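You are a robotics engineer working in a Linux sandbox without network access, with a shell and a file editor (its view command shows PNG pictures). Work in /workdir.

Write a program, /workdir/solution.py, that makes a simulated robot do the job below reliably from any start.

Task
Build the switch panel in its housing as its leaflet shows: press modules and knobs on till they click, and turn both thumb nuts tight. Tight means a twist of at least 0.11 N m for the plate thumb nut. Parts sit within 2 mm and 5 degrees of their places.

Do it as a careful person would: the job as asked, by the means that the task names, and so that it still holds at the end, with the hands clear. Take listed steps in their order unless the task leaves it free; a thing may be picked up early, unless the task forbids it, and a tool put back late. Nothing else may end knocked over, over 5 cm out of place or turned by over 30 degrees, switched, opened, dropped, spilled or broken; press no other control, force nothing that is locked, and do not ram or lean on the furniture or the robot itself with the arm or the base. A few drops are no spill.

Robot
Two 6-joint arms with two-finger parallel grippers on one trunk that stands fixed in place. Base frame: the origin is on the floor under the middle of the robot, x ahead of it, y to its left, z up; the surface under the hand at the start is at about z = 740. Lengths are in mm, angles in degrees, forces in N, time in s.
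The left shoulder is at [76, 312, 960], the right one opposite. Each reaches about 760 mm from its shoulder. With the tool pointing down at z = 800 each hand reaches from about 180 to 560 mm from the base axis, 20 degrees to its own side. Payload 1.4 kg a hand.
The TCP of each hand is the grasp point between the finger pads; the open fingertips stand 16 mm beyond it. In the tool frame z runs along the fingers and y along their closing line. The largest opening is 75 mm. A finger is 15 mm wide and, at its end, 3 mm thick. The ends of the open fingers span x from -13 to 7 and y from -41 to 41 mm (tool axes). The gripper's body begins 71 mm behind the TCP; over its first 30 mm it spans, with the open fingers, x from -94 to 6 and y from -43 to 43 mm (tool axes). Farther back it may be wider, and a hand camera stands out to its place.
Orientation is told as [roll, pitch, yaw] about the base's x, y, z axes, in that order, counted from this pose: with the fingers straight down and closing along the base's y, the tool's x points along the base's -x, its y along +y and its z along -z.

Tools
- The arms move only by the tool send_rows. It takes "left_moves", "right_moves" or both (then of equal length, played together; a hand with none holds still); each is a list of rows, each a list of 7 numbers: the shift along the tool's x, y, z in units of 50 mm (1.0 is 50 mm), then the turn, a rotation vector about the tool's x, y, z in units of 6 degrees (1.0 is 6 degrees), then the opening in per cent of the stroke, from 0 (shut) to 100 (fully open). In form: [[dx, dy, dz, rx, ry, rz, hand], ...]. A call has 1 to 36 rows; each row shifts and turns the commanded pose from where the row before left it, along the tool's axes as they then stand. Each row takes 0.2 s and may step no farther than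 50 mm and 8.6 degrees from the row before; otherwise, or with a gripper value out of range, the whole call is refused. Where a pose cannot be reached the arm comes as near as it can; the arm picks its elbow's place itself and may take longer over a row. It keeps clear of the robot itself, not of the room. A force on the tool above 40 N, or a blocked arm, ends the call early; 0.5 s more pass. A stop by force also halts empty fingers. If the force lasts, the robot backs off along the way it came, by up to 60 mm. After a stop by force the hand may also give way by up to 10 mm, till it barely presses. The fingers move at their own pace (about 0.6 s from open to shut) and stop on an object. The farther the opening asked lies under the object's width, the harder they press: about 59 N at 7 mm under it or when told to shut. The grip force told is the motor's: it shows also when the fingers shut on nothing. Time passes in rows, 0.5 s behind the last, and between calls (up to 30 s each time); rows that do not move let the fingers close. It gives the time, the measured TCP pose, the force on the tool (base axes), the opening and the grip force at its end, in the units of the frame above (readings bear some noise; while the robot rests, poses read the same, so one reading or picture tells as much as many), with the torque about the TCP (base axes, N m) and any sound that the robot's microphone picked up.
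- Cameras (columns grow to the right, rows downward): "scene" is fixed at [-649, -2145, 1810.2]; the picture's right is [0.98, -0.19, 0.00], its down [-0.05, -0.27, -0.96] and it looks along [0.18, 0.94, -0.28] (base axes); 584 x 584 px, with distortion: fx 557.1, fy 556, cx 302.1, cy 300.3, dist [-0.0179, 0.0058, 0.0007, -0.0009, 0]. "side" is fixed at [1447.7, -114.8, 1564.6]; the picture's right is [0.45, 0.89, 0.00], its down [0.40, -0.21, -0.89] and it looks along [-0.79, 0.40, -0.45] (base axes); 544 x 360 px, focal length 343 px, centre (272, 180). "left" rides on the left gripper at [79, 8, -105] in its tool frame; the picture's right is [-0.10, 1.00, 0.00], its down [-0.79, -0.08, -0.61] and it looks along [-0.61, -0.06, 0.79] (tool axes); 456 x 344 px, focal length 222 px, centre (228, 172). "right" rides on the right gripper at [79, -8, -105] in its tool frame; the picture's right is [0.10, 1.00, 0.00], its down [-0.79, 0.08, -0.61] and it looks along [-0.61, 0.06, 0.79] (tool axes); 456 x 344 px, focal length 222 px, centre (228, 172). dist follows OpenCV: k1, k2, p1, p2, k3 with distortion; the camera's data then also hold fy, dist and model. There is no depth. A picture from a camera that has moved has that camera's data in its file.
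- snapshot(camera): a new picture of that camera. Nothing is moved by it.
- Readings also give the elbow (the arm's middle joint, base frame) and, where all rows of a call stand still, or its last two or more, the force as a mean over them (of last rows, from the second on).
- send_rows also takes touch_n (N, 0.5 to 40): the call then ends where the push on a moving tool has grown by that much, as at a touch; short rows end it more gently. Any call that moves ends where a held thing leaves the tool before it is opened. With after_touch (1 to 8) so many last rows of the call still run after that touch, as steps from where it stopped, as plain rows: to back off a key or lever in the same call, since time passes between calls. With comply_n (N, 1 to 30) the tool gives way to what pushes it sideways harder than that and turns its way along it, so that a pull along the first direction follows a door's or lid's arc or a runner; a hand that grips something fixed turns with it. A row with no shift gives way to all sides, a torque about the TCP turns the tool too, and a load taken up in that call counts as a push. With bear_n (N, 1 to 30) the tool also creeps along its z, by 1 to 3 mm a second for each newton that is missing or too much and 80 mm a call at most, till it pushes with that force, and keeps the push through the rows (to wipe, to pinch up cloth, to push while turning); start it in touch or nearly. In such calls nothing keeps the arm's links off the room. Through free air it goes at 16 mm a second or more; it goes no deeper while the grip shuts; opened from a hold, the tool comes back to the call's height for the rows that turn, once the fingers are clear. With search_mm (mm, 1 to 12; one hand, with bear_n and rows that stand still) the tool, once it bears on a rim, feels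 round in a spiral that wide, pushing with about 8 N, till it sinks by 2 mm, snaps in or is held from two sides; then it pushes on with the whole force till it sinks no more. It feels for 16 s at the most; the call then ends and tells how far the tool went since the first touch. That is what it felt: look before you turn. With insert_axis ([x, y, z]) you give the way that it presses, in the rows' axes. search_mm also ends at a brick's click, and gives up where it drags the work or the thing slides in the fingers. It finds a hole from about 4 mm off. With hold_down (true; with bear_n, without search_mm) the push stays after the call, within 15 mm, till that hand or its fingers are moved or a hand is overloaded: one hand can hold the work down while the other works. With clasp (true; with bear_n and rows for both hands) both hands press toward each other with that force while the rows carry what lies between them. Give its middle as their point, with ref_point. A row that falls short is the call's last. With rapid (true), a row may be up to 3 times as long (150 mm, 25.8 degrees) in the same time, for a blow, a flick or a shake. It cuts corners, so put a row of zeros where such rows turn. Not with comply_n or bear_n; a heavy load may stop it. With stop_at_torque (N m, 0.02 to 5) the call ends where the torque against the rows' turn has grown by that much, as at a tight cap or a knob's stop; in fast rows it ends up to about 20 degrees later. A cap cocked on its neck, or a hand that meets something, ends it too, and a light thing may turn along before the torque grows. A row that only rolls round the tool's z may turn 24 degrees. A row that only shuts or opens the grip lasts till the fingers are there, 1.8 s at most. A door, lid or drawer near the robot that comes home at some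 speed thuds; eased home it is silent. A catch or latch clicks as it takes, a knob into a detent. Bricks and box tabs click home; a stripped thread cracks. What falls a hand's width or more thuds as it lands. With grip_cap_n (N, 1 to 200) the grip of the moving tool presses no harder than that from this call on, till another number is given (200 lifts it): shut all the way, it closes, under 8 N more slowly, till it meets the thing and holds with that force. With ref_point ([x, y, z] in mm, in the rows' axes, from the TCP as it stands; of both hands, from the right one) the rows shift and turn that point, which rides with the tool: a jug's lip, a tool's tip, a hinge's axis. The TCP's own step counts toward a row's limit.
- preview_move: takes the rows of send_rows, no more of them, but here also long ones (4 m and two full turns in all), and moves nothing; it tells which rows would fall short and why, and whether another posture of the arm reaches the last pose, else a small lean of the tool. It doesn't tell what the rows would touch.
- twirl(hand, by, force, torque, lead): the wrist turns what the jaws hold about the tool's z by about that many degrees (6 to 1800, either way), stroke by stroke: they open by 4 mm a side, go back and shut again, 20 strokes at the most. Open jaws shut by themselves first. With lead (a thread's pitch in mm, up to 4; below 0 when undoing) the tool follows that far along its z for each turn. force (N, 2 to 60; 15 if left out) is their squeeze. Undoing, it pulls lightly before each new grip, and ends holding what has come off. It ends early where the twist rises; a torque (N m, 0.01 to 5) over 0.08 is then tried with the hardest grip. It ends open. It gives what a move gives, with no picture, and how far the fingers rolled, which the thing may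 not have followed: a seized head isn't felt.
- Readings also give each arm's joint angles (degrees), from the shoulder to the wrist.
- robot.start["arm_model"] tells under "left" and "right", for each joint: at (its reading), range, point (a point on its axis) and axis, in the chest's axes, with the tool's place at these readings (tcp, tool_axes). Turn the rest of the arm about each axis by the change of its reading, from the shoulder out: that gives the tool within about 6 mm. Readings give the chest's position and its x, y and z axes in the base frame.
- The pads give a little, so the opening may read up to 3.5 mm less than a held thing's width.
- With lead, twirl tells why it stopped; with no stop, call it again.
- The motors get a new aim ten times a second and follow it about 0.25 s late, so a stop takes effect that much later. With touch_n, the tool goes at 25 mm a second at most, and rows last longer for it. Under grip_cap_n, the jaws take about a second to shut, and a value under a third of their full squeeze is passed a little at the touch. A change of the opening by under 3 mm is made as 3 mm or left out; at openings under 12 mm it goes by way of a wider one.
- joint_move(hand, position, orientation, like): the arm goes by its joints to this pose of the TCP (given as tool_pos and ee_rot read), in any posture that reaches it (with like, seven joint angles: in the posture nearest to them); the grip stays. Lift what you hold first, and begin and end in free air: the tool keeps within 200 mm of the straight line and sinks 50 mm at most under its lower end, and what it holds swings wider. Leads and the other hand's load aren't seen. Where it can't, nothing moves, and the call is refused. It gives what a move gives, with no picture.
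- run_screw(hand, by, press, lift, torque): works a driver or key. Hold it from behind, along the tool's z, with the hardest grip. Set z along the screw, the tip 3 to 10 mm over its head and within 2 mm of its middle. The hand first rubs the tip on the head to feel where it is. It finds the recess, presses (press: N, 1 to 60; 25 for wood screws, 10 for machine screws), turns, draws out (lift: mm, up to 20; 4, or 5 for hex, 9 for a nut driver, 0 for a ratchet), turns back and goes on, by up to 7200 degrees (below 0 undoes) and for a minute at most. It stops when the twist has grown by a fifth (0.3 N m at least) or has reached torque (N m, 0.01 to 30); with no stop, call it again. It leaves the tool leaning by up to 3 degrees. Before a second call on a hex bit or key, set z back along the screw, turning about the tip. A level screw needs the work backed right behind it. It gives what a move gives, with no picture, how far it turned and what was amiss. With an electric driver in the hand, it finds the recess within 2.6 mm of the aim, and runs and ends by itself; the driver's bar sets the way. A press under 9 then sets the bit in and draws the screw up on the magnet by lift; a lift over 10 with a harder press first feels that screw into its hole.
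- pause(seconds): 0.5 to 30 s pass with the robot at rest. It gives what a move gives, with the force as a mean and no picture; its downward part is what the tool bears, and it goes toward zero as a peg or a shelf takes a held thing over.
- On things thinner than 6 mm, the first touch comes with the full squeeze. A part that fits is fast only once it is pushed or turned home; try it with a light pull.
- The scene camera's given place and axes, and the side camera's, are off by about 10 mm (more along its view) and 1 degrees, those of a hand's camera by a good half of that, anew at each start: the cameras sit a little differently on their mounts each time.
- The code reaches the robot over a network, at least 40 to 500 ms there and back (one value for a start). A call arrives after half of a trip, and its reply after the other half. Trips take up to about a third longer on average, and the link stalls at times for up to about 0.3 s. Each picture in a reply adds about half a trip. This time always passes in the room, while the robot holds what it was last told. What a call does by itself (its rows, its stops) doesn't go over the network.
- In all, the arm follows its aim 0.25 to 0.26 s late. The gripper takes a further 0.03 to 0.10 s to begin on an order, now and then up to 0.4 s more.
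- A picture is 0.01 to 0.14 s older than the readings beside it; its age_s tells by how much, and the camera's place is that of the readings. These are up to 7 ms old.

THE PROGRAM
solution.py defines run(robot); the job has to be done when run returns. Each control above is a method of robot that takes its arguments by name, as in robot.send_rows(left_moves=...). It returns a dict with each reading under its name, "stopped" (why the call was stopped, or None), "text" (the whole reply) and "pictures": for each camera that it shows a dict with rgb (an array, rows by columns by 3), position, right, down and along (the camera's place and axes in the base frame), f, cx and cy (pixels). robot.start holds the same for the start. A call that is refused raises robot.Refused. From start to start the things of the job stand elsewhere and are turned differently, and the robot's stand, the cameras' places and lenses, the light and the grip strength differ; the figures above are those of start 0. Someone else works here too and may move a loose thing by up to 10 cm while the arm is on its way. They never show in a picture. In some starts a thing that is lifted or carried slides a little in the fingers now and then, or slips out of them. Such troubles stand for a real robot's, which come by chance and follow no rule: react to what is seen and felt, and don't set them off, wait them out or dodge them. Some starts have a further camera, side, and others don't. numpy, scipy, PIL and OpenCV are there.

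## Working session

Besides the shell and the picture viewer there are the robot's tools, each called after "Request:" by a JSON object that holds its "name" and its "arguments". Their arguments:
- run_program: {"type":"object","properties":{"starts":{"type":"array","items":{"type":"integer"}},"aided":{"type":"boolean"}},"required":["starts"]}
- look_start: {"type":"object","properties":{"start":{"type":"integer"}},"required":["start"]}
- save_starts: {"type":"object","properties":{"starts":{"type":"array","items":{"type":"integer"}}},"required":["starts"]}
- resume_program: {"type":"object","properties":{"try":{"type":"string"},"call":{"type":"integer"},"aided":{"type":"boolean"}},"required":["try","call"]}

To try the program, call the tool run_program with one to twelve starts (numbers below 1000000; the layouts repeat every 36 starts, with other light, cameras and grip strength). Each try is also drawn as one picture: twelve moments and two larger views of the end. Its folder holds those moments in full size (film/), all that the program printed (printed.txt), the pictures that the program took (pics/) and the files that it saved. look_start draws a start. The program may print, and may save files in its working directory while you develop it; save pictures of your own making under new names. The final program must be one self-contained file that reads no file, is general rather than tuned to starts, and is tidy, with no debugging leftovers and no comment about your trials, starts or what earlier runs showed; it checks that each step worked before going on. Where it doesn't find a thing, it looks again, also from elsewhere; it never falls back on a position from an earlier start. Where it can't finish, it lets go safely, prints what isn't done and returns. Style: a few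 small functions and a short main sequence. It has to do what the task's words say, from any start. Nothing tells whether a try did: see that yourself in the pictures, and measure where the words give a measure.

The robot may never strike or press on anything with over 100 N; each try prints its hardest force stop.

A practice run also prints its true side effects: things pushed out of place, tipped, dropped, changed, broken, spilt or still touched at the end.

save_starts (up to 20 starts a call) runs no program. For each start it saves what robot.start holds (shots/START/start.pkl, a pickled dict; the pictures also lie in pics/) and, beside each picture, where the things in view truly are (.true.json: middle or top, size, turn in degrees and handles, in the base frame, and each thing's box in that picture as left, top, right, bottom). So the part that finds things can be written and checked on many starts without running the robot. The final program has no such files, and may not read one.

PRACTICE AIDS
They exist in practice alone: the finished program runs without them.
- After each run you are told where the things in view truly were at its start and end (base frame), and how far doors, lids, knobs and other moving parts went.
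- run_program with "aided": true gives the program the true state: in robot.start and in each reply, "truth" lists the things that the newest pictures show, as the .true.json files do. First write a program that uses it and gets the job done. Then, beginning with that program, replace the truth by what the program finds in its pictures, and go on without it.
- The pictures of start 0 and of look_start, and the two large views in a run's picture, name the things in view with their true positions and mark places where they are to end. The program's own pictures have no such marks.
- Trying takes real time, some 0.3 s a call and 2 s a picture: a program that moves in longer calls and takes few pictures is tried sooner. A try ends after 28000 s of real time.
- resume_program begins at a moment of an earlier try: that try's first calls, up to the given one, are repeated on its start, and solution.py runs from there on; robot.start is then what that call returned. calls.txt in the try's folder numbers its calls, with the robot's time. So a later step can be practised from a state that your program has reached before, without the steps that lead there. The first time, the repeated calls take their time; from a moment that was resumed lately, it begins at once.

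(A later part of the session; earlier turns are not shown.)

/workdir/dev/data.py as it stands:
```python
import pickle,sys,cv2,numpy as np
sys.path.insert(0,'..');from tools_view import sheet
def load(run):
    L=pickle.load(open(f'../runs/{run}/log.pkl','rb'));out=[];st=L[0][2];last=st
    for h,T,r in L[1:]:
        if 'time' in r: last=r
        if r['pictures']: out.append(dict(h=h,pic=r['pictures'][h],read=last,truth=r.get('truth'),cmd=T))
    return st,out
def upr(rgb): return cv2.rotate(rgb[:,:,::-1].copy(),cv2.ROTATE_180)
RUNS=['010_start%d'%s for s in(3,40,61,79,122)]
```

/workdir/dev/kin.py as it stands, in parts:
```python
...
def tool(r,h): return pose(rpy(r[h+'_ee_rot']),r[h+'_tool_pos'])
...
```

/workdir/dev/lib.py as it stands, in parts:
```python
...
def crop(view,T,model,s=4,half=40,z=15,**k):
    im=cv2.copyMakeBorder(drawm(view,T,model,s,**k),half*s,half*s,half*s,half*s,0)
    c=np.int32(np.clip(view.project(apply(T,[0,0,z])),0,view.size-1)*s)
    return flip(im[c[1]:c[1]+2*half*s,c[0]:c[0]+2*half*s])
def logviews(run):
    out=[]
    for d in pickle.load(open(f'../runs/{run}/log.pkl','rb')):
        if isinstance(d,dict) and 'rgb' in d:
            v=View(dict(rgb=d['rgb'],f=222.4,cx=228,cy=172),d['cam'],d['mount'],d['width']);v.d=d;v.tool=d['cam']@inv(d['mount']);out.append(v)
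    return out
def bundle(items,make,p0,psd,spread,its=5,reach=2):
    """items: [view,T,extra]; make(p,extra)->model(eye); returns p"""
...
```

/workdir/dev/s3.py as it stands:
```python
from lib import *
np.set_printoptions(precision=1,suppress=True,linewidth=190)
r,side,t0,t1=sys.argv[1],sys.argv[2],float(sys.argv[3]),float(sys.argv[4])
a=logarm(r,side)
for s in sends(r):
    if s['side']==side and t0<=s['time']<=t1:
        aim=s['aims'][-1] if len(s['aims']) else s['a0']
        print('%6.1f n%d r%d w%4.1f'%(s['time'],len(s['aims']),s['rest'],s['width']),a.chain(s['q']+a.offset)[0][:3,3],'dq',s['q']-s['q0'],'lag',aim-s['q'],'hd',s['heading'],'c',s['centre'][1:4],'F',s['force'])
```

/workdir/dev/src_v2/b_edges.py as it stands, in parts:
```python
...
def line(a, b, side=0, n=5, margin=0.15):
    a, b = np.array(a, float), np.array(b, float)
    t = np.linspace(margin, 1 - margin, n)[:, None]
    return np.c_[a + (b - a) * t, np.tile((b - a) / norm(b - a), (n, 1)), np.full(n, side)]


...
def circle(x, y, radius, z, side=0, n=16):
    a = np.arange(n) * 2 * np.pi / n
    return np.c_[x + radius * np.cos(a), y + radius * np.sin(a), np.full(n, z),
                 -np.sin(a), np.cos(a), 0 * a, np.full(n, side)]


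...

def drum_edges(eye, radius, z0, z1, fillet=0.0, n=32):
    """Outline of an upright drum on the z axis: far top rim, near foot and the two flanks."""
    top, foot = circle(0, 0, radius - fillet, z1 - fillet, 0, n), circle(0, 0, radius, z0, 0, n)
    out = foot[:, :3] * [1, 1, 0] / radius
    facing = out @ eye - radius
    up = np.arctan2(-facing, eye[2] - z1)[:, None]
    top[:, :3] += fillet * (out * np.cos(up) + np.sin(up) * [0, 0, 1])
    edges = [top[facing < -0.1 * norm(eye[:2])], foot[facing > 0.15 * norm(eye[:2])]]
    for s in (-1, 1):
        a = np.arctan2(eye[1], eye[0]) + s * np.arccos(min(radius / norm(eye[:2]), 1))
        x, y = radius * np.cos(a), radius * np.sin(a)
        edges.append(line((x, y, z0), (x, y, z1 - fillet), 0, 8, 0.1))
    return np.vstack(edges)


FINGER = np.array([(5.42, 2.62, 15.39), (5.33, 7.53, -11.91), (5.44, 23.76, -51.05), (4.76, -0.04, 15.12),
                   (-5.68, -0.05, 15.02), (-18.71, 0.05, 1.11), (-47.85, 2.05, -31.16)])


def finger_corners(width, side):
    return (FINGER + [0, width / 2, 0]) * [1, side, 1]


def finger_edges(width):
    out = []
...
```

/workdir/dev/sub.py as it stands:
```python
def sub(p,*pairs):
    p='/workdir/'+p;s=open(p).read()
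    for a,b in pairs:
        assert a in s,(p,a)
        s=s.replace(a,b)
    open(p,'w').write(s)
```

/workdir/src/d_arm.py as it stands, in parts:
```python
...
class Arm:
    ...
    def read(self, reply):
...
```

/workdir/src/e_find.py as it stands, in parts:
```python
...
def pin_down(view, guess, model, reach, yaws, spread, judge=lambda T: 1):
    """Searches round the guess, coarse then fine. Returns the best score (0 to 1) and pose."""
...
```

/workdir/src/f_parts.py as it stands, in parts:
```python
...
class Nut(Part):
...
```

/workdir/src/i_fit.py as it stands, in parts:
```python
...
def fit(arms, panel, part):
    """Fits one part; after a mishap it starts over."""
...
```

```bash
cd /workdir/dev; python s3.py 031_start1012 left 1292 1312 | cut -c1-200; echo; python s3.py 031_start1012 left 1530 1604 | cut -c1-200 | head -48; echo; python s3.py 031_start1012 left 1860 1885 | cut -c1-200
```

```text
1292.7 n1 r1 w17.9 [563.3  22.6 812.5] dq [-0.   0.1 -0.4  0.3 -0.2 -0.1] lag [-0.2  1.3 -0.7  0.4 -0.4 -0.5] hd [-1.  1. -1.  1. -1. -1.] c [-0.1 -0.3 -0. ] F [-5.5  2.7  2. ]
1295.0 n0 r5 w31.9 [563.2  22.1 812.8] dq [ 0.1 -0.1  0.1 -0.1  0.1  0.1] lag [-0.3  1.4 -0.8  0.6 -0.5 -0.6] hd [-1.  1. -1.  1. -1. -1.] c [-0.1 -0.3 -0. ] F [ 2.5 -1.1  0. ]
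1299.8 n16 r4 w31.9 [560.3  16.8 813. ] dq [ 7.7  0.  -0.1  0.2 43.2 78.2] lag [ 0.2  1.6 -1.2  0.9  0.5  0.7] hd [ 1.  1. -1.  1.  1.  1.] c [-0.1 -0.3 -0. ] F [-12.8   9.6  -0.3]
1302.1 n0 r5 w17.9 [560.3  17.7 812.9] dq [-0.   0.1 -0.2  0.2  0.2 -0. ] lag [ 0.2  1.5 -1.   0.7  0.3  0.7] hd [ 1.  1. -1.  1.  1.  1.] c [-0.1 -0.3 -0. ] F [-6.4  5.7  1.1]
1304.3 n5 r2 w17.9 [562.   20.3 813.7] dq [ -2.   -5.2  10.6 -11.2 -10.2 -20.2] lag [-0.2 -1.5  1.5 -0.8 -1.  -0.7] hd [-1. -1.  1. -1. -1. -1.] c [-0.1 -0.3 -0. ] F [10.7 -6.3  0.1]
1306.4 n5 r2 w17.9 [562.5  21.2 813.6] dq [ -2.   -1.9   4.2  -4.7 -11.5 -18.9] lag [-0.3 -1.1  0.6  0.2 -0.9 -0.8] hd [-1. -1.  1. -1. -1. -1.] c [-0.1 -0.3 -0. ] F [10.5 -6.5 -0.1]
1308.3 n4 r2 w17.9 [562.8  22.  812.1] dq [ -2.    1.9  -3.8   4.1 -11.6 -18.8] lag [-0.4  1.6 -0.5  1.2 -0.7 -1. ] hd [-1.  1. -1.  1. -1. -1.] c [-0.1 -0.3 -0. ] F [-11.1   5.2   0.7]
1310.5 n5 r2 w17.9 [563.4  22.8 812. ] dq [ -1.7   5.3 -11.1  11.6 -10.3 -20.3] lag [-0.4  1.8 -0.9  1.3 -0.4 -0.9] hd [-1.  1. -1.  1. -1. -1.] c [-0.1 -0.3 -0. ] F [-12.6   3.6   1.1]
1311.6 n1 r1 w17.9 [563.5  22.6 812.3] dq [-0.   0.2 -0.6  0.5 -0.2 -0.2] lag [-0.2  1.2 -0.5  0.2 -0.4 -0.4] hd [-1.  1. -1.  1. -1. -1.] c [-0.1 -0.3 -0. ] F [-8.3  0.8  1.1]

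1530.3 n1 r1 w17.9 [562.9  24.3 811.2] dq [-0.1 -0.1  0.1 -0.1 -0.4 -0.2] lag [-0.1  1.7 -1.1  0.8 -0.1 -0.4] hd [-1.  1. -1.  1. -1. -1.] c [ 0.  -0.3  0.3] F [ 8.6 -4.2  4.3]
1532.7 n0 r5 w32.7 [562.8  23.9 811.5] dq [ 0.   0.1 -0.3  0.2 -0.1 -0. ] lag [-0.2  1.6 -0.8  0.6 -0.  -0.4] hd [-1.  1. -1.  1. -1. -1.] c [ 0.  -0.3  0.3] F [ 2.9 -1.6  0.1]
1537.4 n16 r4 w32.7 [556.   18.1 809.3] dq [ 8.1 -0.4  1.1 -0.2 44.  78.5] lag [ 0.4  2.9 -4.2  2.6  0.7  0.6] hd [ 1.  1. -1.  1.  1.  1.] c [ 0.  -0.3  0.3] F [-12.1   9.4   0.6]
1539.0 n1 r3 w32.7 [558.8  16.4 814.9] dq [-0.1 -1.3  1.7 -2.  -0.5 -0.7] lag [ 0.2 -0.5 -2.3  0.9 -0.4 -0.5] hd [ 0.5 -1.  -0.5 -1.  -1.  -1. ] c [ 0.  -0.3  0.3] F [ 8.3 -6.3 -1.6]
1540.5 n1 r3 w32.7 [555.1  18.4 806.1] dq [ 0.   0.   1.7 -1.1 -0.  -0.3] lag [ 0.2  2.  -2.4  0.9 -0.1 -0.4] hd [ 0.5  1.  -0.5 -1.  -0.5 -1. ] c [ 0.2 -0.3  0.4] F [ 5.  -3.9  2.5]
1542.1 n1 r3 w32.7 [556.   17.9 809.1] dq [ 0.  -0.3  0.1 -0.1  0.   0. ] lag [ 0.2 -1.3 -0.7 -0.3 -0.1 -0.7] hd [ 0.5 -1.  -0.5 -1.  -0.5 -1. ] c [ 0.3 -0.3  0.6] F [ 9.4 -7.1 -1.7]
1543.6 n1 r3 w32.7 [557.9  16.7 811.9] dq [ 0.  -0.2  0.  -0.4  0.1  0. ] lag [ 0.2 -1.2 -0.7 -0.2 -0.2 -0.7] hd [ 0.5 -1.  -0.5 -1.  -0.5 -1. ] c [ 0.3 -0.3  0.4] F [11.  -7.8 -1.5]
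1546.0 n0 r5 w17.1 [557.4  17.6 811. ] dq [-0.  -0.1  0.4 -0.3  0.1 -0.2] lag [ 0.2 -1.1 -1.1  0.  -0.3 -0.6] hd [ 0.5 -1.  -0.5 -1.  -0.5 -1. ] c [ 0.3 -0.3  0.4] F [ 7.3 -7.   0.4]
1547.9 n4 r2 w17.1 [558.8  21.4 810. ] dq [ -2.   -2.6   5.5  -6.6  -9.9 -19. ] lag [-0.2 -0.5 -0.4  1.1 -0.5 -0.9] hd [-1. -1.  1. -1. -1. -1.] c [ 0.3 -0.3  0.4] F [10.4 -6.9  1. ]
1549.8 n4 r2 w17.1 [559.6  23.  810.1] dq [ -2.1  -1.7   3.7  -4.2 -11.4 -18.7] lag [-0.2 -0.3 -0.8  1.6 -0.6 -1.2] hd [-1. -1.  1. -1. -1. -1.] c [ 0.3 -0.3  0.4] F [ 9.2 -6.  -1.6]
1552.0 n5 r2 w17.1 [560.3  24.7 808.7] dq [ -2.1   1.4  -2.6   3.  -11.6 -19.1] lag [-0.2  3.  -3.1  3.1 -0.4 -1.1] hd [-1.  1. -1.  1. -1. -1.] c [ 0.3 -0.3  0.4] F [-11.5   4.    2. ]
1554.2 n5 r2 w17.1 [561.8  26.1 808.4] dq [ -1.8   5.3 -11.   11.6 -10.  -20.3] lag [-0.2  3.3 -3.6  3.1 -0.3 -1. ] hd [-1.  1. -1.  1. -1. -1.] c [ 0.3 -0.3  0.4] F [-14.    4.3   1.1]
1555.3 n1 r1 w17.1 [562.   26.1 808.6] dq [-0.1 -0.1  0.3 -0.3 -0.5 -0.3] lag [-0.1  2.  -1.3  1.   0.1 -0.4] hd [-1.  1. -1.  1. -1. -1.] c [ 0.3 -0.3  0.4] F [ 8.3 -4.3  5. ]
1557.7 n0 r5 w31.9 [562.   25.2 809.1] dq [ 0.1  0.1 -0.3  0.2  0.   0.1] lag [-0.2  1.9 -1.   0.9  0.  -0.5] hd [-1.  1. -1.  1. -1. -1.] c [ 0.3 -0.3  0.4] F [ 2.4 -1.4  0.3]
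1562.4 n16 r4 w31.9 [555.8  17.  808. ] dq [ 8.2  0.4 -0.9  1.1 43.5 78.4] lag [ 0.3  2.4 -2.9  1.7  0.9  0.6] hd [ 1.  1. -1.  1.  1.  1.] c [ 0.3 -0.3  0.4] F [-7.8  6.5  0.1]
1563.9 n1 r3 w31.9 [557.6  17.5 811.3] dq [-0.1 -0.8  1.  -1.  -0.  -0.5] lag [ 0.2 -0.8 -1.6  0.3  0.9 -0.6] hd [ 0.5 -1.  -0.5 -1.   1.  -1. ] c [ 0.3 -0.3  0.4] F [10.3 -7.6 -1.2]
1566.1 n0 r5 w17.5 [557.9  17.5 811.6] dq [ 0.  -0.2  0.5 -0.5  0.2 -0. ] lag [ 0.2 -0.6 -2.1  0.8  0.7 -0.6] hd [ 0.5 -1.  -0.5 -1.   1.  -1. ] c [ 0.4 -0.3  0.4] F [11.9 -9.  -0.2]
1568.0 n4 r2 w17.5 [559.2  21.4 810.5] dq [ -2.   -4.6   9.8 -10.6 -10.  -19.5] lag [-0.3 -0.  -1.   1.9 -0.8 -0.9] hd [-1. -1.  1. -1. -1. -1.] c [ 0.4 -0.3  0.4] F [11.7 -8.3  0.3]
1570.2 n5 r2 w17.1 [559.9  22.9 810.4] dq [ -2.2  -1.6   3.4  -3.9 -11.8 -19. ] lag [-0.2 -0.  -1.   2.1 -0.4 -1. ] hd [-1. -1.  1. -1. -1. -1.] c [ 0.4 -0.3  0.4] F [ 7.4 -6.3 -1.4]
1572.4 n5 r2 w17.1 [560.8  24.2 808.7] dq [ -2.    1.6  -2.9   3.2 -11.4 -19.1] lag [-0.2  3.  -3.   3.2 -0.4 -0.9] hd [-1.  1. -1.  1. -1. -1.] c [ 0.4 -0.3  0.4] F [-10.6   4.5   2.5]
1574.5 n5 r2 w16.7 [562.1  25.3 808.7] dq [ -1.8   5.1 -10.6  11.3 -10.1 -20.1] lag [-0.2  3.4 -3.9  3.5 -0.3 -1. ] hd [-1.  1. -1.  1. -1. -1.] c [ 0.4 -0.3  0.4] F [-11.    3.1   2.7]
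1575.7 n1 r1 w16.7 [562.2  25.2 809. ] dq [-0.  -0.   0.  -0.  -0.1 -0.1] lag [-0.2  1.9 -1.   0.8 -0.3 -0.6] hd [-1.  1. -1.  1. -1. -1.] c [ 0.4 -0.3  0.4] F [ 2.1 -2.2  4.3]
1578.0 n0 r5 w31.9 [562.2  24.4 809.7] dq [ 0.1  0.  -0.1  0.1 -0.1 -0. ] lag [-0.3  1.9 -0.9  0.7 -0.2 -0.6] hd [-1.  1. -1.  1. -1. -1.] c [ 0.4 -0.3  0.4] F [ 1.7 -1.4  1.1]
1582.8 n16 r4 w31.9 [555.2  19.  806.8] dq [ 8.   0.4 -0.5  1.2 43.4 78.2] lag [ 0.4  2.6 -3.4  1.9  1.   0.7] hd [ 1.  1. -1.  1.  1.  1.] c [ 0.4 -0.3  0.4] F [-12.6   8.6   0.1]
1584.3 n1 r3 w31.9 [555.5  18.2 807.6] dq [-0.1 -1.   2.  -1.9 -0.6 -0.6] lag [ 0.2 -0.5 -2.6  1.  -0.3 -0.5] hd [ 0.5 -1.  -0.5 -1.  -1.  -1. ] c [ 0.4 -0.3  0.4] F [ 8.8 -7.5 -1.7]
1585.9 n1 r3 w31.9 [555.   18.6 807.4] dq [ 0.  -0.9  1.9 -1.6 -0.  -0.3] lag [ 0.2 -0.3 -2.6  1.2  0.  -0.6] hd [ 0.5 -1.  -0.5 -1.  -0.5 -1. ] c [ 0.5 -0.3  0.6] F [11.4 -7.1 -0.9]
1587.4 n1 r3 w31.9 [555.   18.7 807.1] dq [-0.  -0.5  1.2 -1.1 -0.1 -0.2] lag [ 0.2 -0.5 -1.9  0.8  0.  -0.6] hd [ 0.5 -1.  -0.5 -1.  -0.5 -1. ] c [ 0.6 -0.3  0.8] F [ 9.9 -7.2 -0.6]
1589.0 n1 r3 w31.9 [554.8  19.3 807.4] dq [-0.  -0.8  1.6 -1.4 -0.  -0.2] lag [ 0.2 -0.2 -2.2  1.1 -0.  -0.6] hd [ 0.5 -1.  -0.5 -1.  -0.5 -1. ] c [ 0.6 -0.3  0.8] F [ 9.2 -7.7 -0.5]
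1590.5 n1 r3 w31.9 [554.1  19.5 805.8] dq [ 0.1  2.7 -5.5  5.2  0.6  1.4] lag [ 0.1  2.6 -3.6  2.4  0.7  0.5] hd [ 0.5  1.  -1.   1.   1.   1. ] c [ 0.7 -0.3  0.9] F [-10.4   8.    0.6]
1592.8 n0 r5 w17.9 [555.1  17.7 806.1] dq [ 0.  -0.1  0.1 -0.5 -0.2  0.1] lag [ 0.1  2.7 -3.7  2.9  0.9  0.4] hd [ 0.5  1.  -1.   1.   1.   1. ] c [ 0.8 -0.5  1.1] F [-4.1  3.4  1.7]
1594.8 n4 r2 w17.9 [556.6  21.8 806.3] dq [ -2.   -4.7   9.6 -10.4  -9.9 -20.2] lag [-0.3  0.4 -1.2  2.4 -0.5 -0.9] hd [-1. -1.  1. -1. -1. -1.] c [ 0.8 -0.5  1.1] F [ 9.6 -7.5  1.3]
1597.0 n5 r2 w17.5 [557.5  24.  806.2] dq [ -2.1  -1.6   3.4  -3.8 -11.4 -19. ] lag [-0.2  0.3 -1.2  2.6 -0.5 -0.9] hd [-1. -1.  1. -1. -1. -1.] c [ 0.8 -0.5  1.1] F [ 4.3 -4.1 -0.3]
1599.1 n5 r2 w17.5 [558.9  26.1 804.9] dq [ -2.1   1.7  -3.2   3.5 -11.4 -19.1] lag [-0.2  2.9 -3.2  3.2 -0.5 -0.8] hd [-1.  1. -1.  1. -1. -1.] c [ 0.8 -0.5  1.1] F [-11.7   5.1   2.3]
1601.8 n5 r2 w17.1 [561.2  27.5 805.1] dq [ -1.8   5.5 -11.5  12.   -9.9 -20.5] lag [-0.2  2.9 -3.2  2.9 -0.6 -0.5] hd [-1.  1. -1.  1. -1. -1.] c [ 0.8 -0.5  1.1] F [-12.8   5.3   0.2]
1602.9 n1 r1 w17.1 [561.3  27.5 805.2] dq [-0.  -0.1  0.2 -0.2 -0.1 -0.2] lag [-0.2  2.3 -1.5  1.5 -0.3 -0.5] hd [-1.  1. -1.  1. -1. -1.] c [ 0.8 -0.5  1.1] F [-1.9 -0.6  3.1]

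1860.9 n1 r2 w17.1 [561.8  21.1 805.8] dq [ 0.1 -0.1  0.2 -0.3  0.  -0. ] lag [ 0.1  1.5 -0.8  2.1 -0.   0. ] hd [-1.  1. -1.  1. -1. -1.] c [ 1.3 -0.6  1.8] F [ 9.6 -4.7  2.8]
1862.3 n1 r2 w17.1 [561.6  20.8 805.8] dq [-0.  -0.1  0.2 -0.2 -0.1  0. ] lag [ 0.1  1.5 -0.8  1.9  0.1  0. ] hd [-1.  1. -1.  1. -1. -1.] c [ 1.3 -0.6  1.8] F [ 5.1 -3.2  2.2]
1864.2 n0 r5 w32.3 [559.7  19.3 805.7] dq [ 0.1 -0.3  0.5 -0.3 -0.2  0.1] lag [-0.1  1.8 -1.3  2.2  0.3 -0.1] hd [-1.  1. -1.  1. -1. -1.] c [ 1.3 -0.6  1.8] F [ 9.  -3.5  4. ]
1866.5 n4 r4 w32.3 [552.4  22.1 808.9] dq [ 2.2 -1.4  1.3  0.8 11.7 18. ] lag [ 0.3 -0.1 -3.6  2.7  1.2  0.7] hd [ 1. -1. -1.  1.  1.  1.] c [ 1.3 -0.6  1.8] F [ 0.4  0.8 -4.4]
1869.0 n0 r5 w25.1 [552.6  23.8 809.3] dq [ 0.1 -0.3  0.5 -0.2  0.8  0.2] lag [ 0.3 -0.  -3.6  2.5  0.5  0.5] hd [ 1. -1. -1.  1.  1.  1.] c [ 1.3 -0.6  1.8] F [ 2.8 -0.5 -3.9]
1872.0 n7 r4 w25.1 [527.8  38.  852.2] dq [ 0.  -7.8  3.6  6.9  0.3  0.2] lag [ 0.3 -0.3 -1.8  2.   0.6  0.5] hd [ 1. -1.  1.  1.  1.  1.] c [ 1.3 -0.6  1.8] F [10.3 -4.8 -0.7]
1875.7 n6 r4 w74.9 [ 387.8 -101.8  817.1] dq [ 21.1  -2.3  13.1 -12.   -1.4  -0.7] lag [-0.1  0.7  0.5 -0.4  0.  -0.8] hd [ 1.   1.   1.  -1.  -0.6 -1. ] c [ 1.3 -0.6  1.8] F [-1.9  0.3  1.4]
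1877.9 n1 r4 w74.9 [ 411.5 -112.4  793.4] dq [-0.8  6.3 -5.4 -2.1  1.4 -0. ] lag [-0.3  0.6 -0.7 -0.5  0.5 -0.7] hd [-1.   1.  -1.  -1.   1.  -0.9] c [ 1.1 -0.6  1.6] F [-6.1  7.3  1.8]
1881.0 n5 r4 w36.9 [ 413.3 -124.8  787.7] dq [ 0.4  2.7 -3.5  0.6 -1.3 -0.1] lag [ 0.2  1.2  0.7 -0.7 -0.4 -0.5] hd [ 0.6  1.   1.  -1.  -1.  -0.8] c [ 0.9 -0.4  1.4] F [-0.5  1.2  2.6]
1882.5 n1 r3 w36.9 [ 418.6 -128.   788.6] dq [-0.1  0.3 -0.2 -1.3  0.6  0.5] lag [ 0.   1.   0.3 -1.2  0.6  0.5] hd [ 0.5  0.5  0.5 -1.   1.   1. ] c [ 0.8 -0.4  1.2] F [-4.1  6.   2.9]
1884.0 n1 r3 w36.9 [ 417.8 -129.9  787.5] dq [ 0.   0.1  0.2 -0.6 -0.6 -0.4] lag [-0.   1.2 -0.1 -0.8 -0.7 -0.8] hd [ 0.5  0.5  0.5 -1.  -1.  -1. ] c [ 0.8 -0.4  1.1] F [-5.6  7.1  1. ]
```

```bash
cd /workdir/dev; cat > k15.py <<'EOF'
from lib import *
ims=[]
for r,ks in (('031_start1033',(61,69,70,71,72,73)),('030_start169',(5,6))):
    V=logviews(r);n=Nut((0,0))
    for k in ks:
        v=V[k];T=v.tool@(V[k+1].d['held'] if V[k+1].d['held'] is not None else v.d['held'])
        ims.append(np.vstack([crop(v,None if 0 else T,lambda e:np.zeros((1,7)),5,36,z=7),crop(v,T,n,5,36,z=7)]))
cv2.imwrite('../v/a.png',np.vstack([np.hstack(ims[:4]),np.hstack(ims[4:])]))
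EOF
python k15.py; grep joint_move ../runs/031_start1012/calls.txt -B1 | head -6
```

```text
40 84.4 s snapshot
41 85.6 s joint_move
--
72 139.0 s send_rows
73 140.0 s joint_move
--
```

View /workdir/v/a.png

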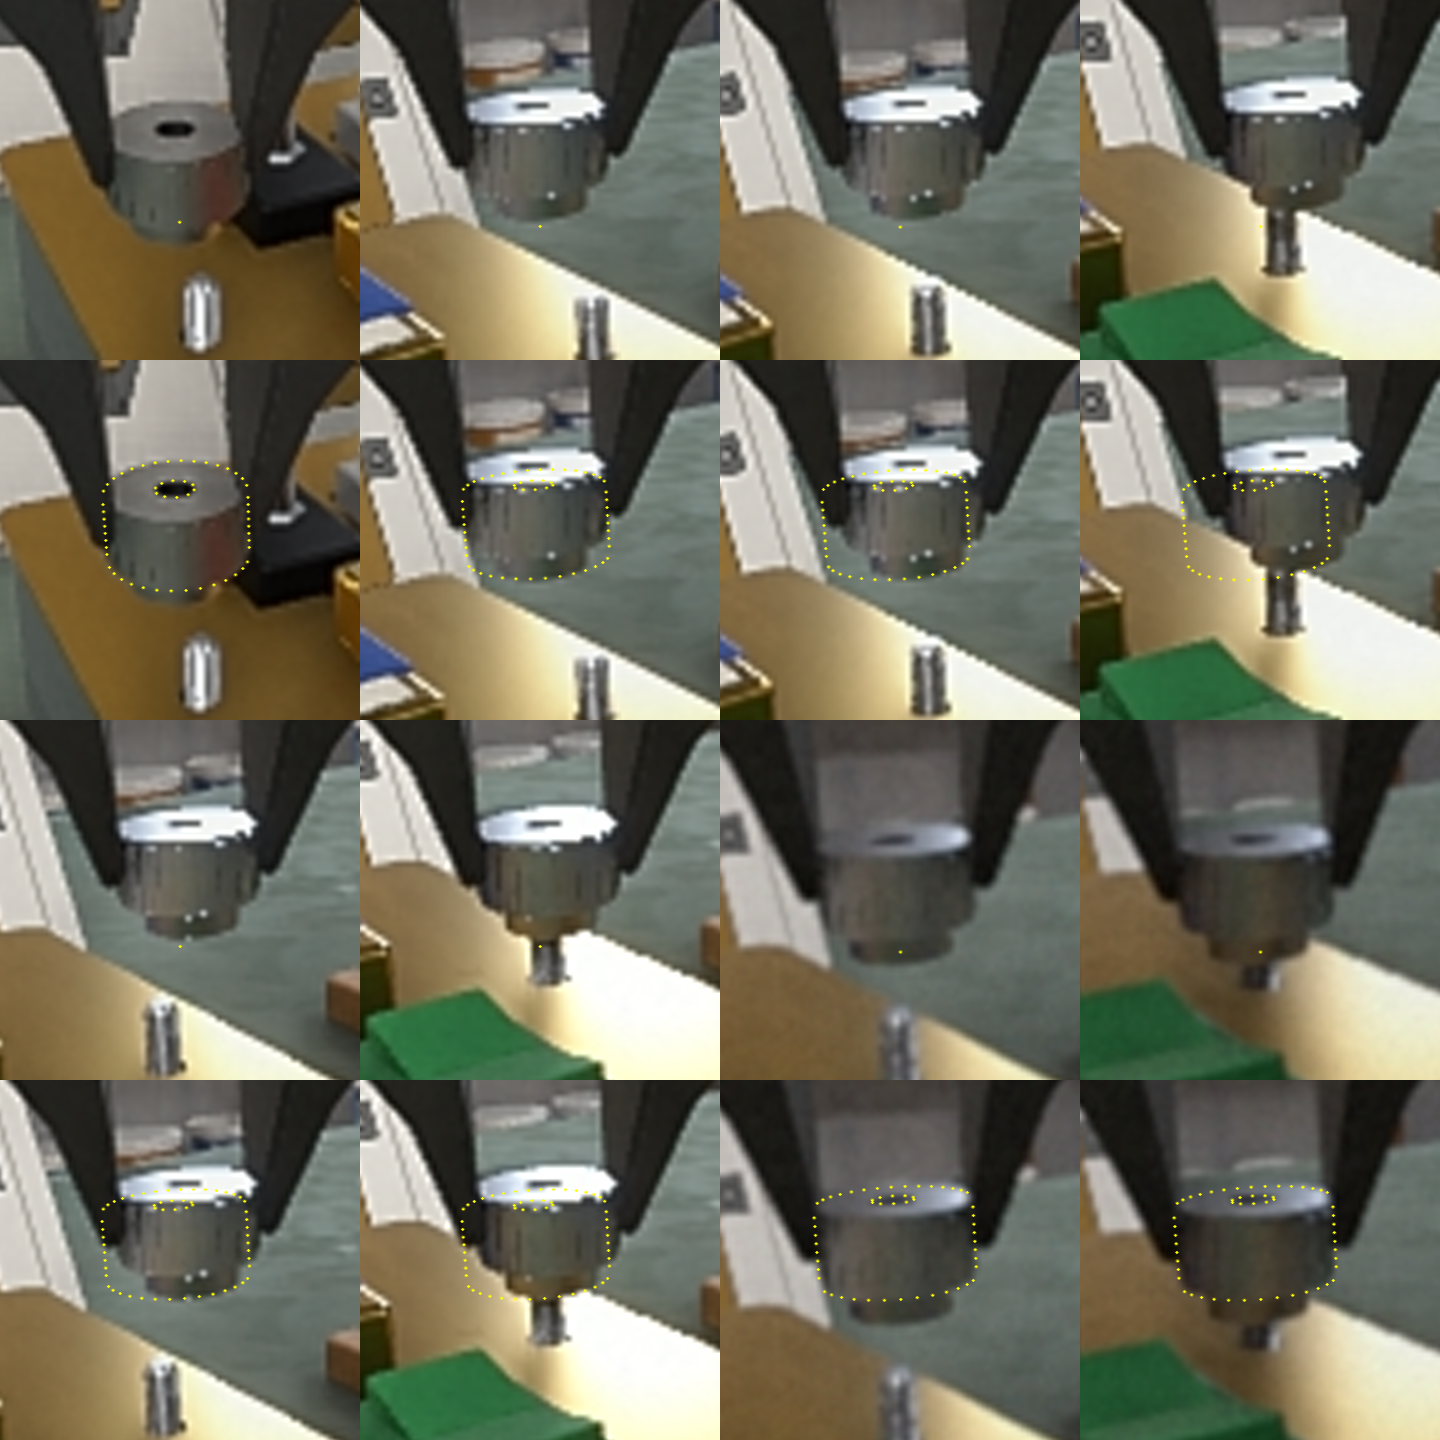

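```bash
cd /workdir; rm -rf dev/src_v3; cp -r src dev/src_v3; cd dev; cat > /tmp/e.py <<'EOF'
import sys; sys.path.insert(0,'/workdir/dev')
from sub import sub
s=open('/workdir/src/b_edges.py').read()
a=s.index('def drum_edges');b=s.index('FINGER = ')
s=s[:a]+'''def drum_edges(eye, radius, z0, z1, fillet=0.0, n=32):
    """What shows of a drum on the z axis: its rims (a rounded top only in outline) and its two flanks."""
    top, foot = circle(0, 0, radius - fillet, z1 - fillet, 0, n), circle(0, 0, radius, z0, 0, n)
    out = foot[:, :3] * [1, 1, 0] / radius
    facing, over = out @ eye - radius, eye[2] - z1
    up = np.arctan2(np.abs(facing), abs(over))[:, None]
    top[:, :3] += fillet * (out * np.cos(up) + np.sin(up) * [0, 0, 1])
    near, far = facing > 0.12 * norm(eye[:2]), facing < -0.12 * norm(eye[:2])
    edges = [top[far | near & (fillet < 1) if over > 0 else near], foot[near | far & (eye[2] < z0)]]
    for s in (-1, 1):
        a = np.arctan2(eye[1], eye[0]) + s * np.arccos(min(radius / norm(eye[:2]), 1))
        x, y = radius * np.cos(a), radius * np.sin(a)
        edges.append(line((x, y, z0), (x, y, z1 - fillet), 0, int(0.65 * (z1 - fillet - z0)) + 1, 0.12))
    return np.vstack(edges)


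def past_drum(eye, edges, radius, z0, z1):
    """The samples that such a drum does not hide from the eye."""
    ray = eye - edges[:, :3]
    X = edges[:, None, :3] + np.arange(1, 25)[:, None] * (ray / norm(ray, axis=1)[:, None])[:, None]
    return edges[~((norm(X[..., :2], axis=2) < radius) & (X[..., 2] > z0) & (X[..., 2] < z1)).any(1)]


'''+s[b:]
open('/workdir/src/b_edges.py','w').write(s)
EOF
python /tmp/e.py; cat > k16.py <<'EOF'
from lib import *
def nutviews():
    out=[]
    for r in ('031_start1009','031_start1012','031_start1033','030_start169','029_start169'):
        V=logviews(r);part='';first=None
        for l in open(f'../runs/{r}/notes.txt'):
            w=l.split()
            if len(w)>2 and w[2]=='=====': part=w[-1];first=None
            if part=='nut' and len(w)>2 and w[2]=='measure':
                v=V[int(w[1])]
                if first is None: first=v.d['held']
                out.append((r,int(w[1]),v,first))
    return out
if __name__=='__main__':
    def parts(p,eye):
        R,z0,z1,f,hub,zh=p
        return [drum_edges(eye,R,z0,z1,f),circle(0,0,2.65,z1,1,10),drum_edges(eye,hub,zh,z0-.5,0,20)]
    p0=[9.7,4.3,14.2,.5,6.5,0]
    def make(p,x,eye):
        P=parts(p,eye);E=np.vstack(P);ok=past_drum(eye,np.c_[P[2],np.arange(len(P[2]))],9.7,4.3,14.2)[:,-1].astype(int)
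        vis=np.ones(len(E),bool);vis[-len(P[2]):]=False;vis[len(E)-len(P[2])+ok]=True
        return E,vis
    def model(p):
        return lambda eye:(lambda E,v:E[v])(*make(p,0,eye))
    items=[]
    for r,k,v,h in nutviews():
        s,T=pin_down(v,v.tool@h,model(p0),(2,2,2),(0,),(1,1,1,.3,.3,.3));items.append([v,T,0])
    p=bundle(items,make,p0,[.5,1,.01,.3,1,1],(1,1,1,.3,.3,.3))
    ims=[crop(v,T,model(p),5,26,z=7) for v,T,_ in items][::2][:14]
    ims+=[0*ims[0]]*(14-len(ims))
    cv2.imwrite('../v/a.png',np.vstack([np.hstack(ims[:7]),np.hstack(ims[7:])]))
    print([round(v.fit(T,model(p),(1,1,1,.3,.3,.3),(2,1.5))[1],2) for v,T,_ in items])
    print(np.array([(inv(v.tool)@T)[1,3] for v,T,_ in items]))
EOF
python k16.py
```

```text
res 0.11544936970366486 0.20570814358392084 
p [ 9.39  4.13 14.2  -0.41  6.41  0.2 ] 
sd [0.04 0.04 0.01 0.09 0.04 0.04]
[np.float64(0.94), np.float64(0.92), np.float64(0.94), np.float64(0.94), np.float64(0.88), np.float64(0.91), np.float64(0.87), np.float64(0.91), np.float64(0.98), np.float64(0.94), np.float64(0.98), np.float64(0.94), np.float64(0.92), np.float64(0.98), np.float64(1.0), np.float64(0.85), np.float64(0.98), np.float64(0.91), np.float64(0.96), np.float64(0.96), np.float64(0.96), np.float64(0.98), np.float64(0.89), np.float64(0.86), np.float64(0.93), np.float64(0.98), np.float64(1.0), np.float64(0.88)]
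[-0.18 -0.14 -0.09 -0.05  0.01 -0.06 -0.09 -0.08 -0.09 -0.1  -0.03  0.03 -0.    0.04  0.07  0.05  0.02  0.09 -0.03 -0.08 -0.07 -0.04 -0.17 -0.06  0.14  0.05  0.02  0.09]
```

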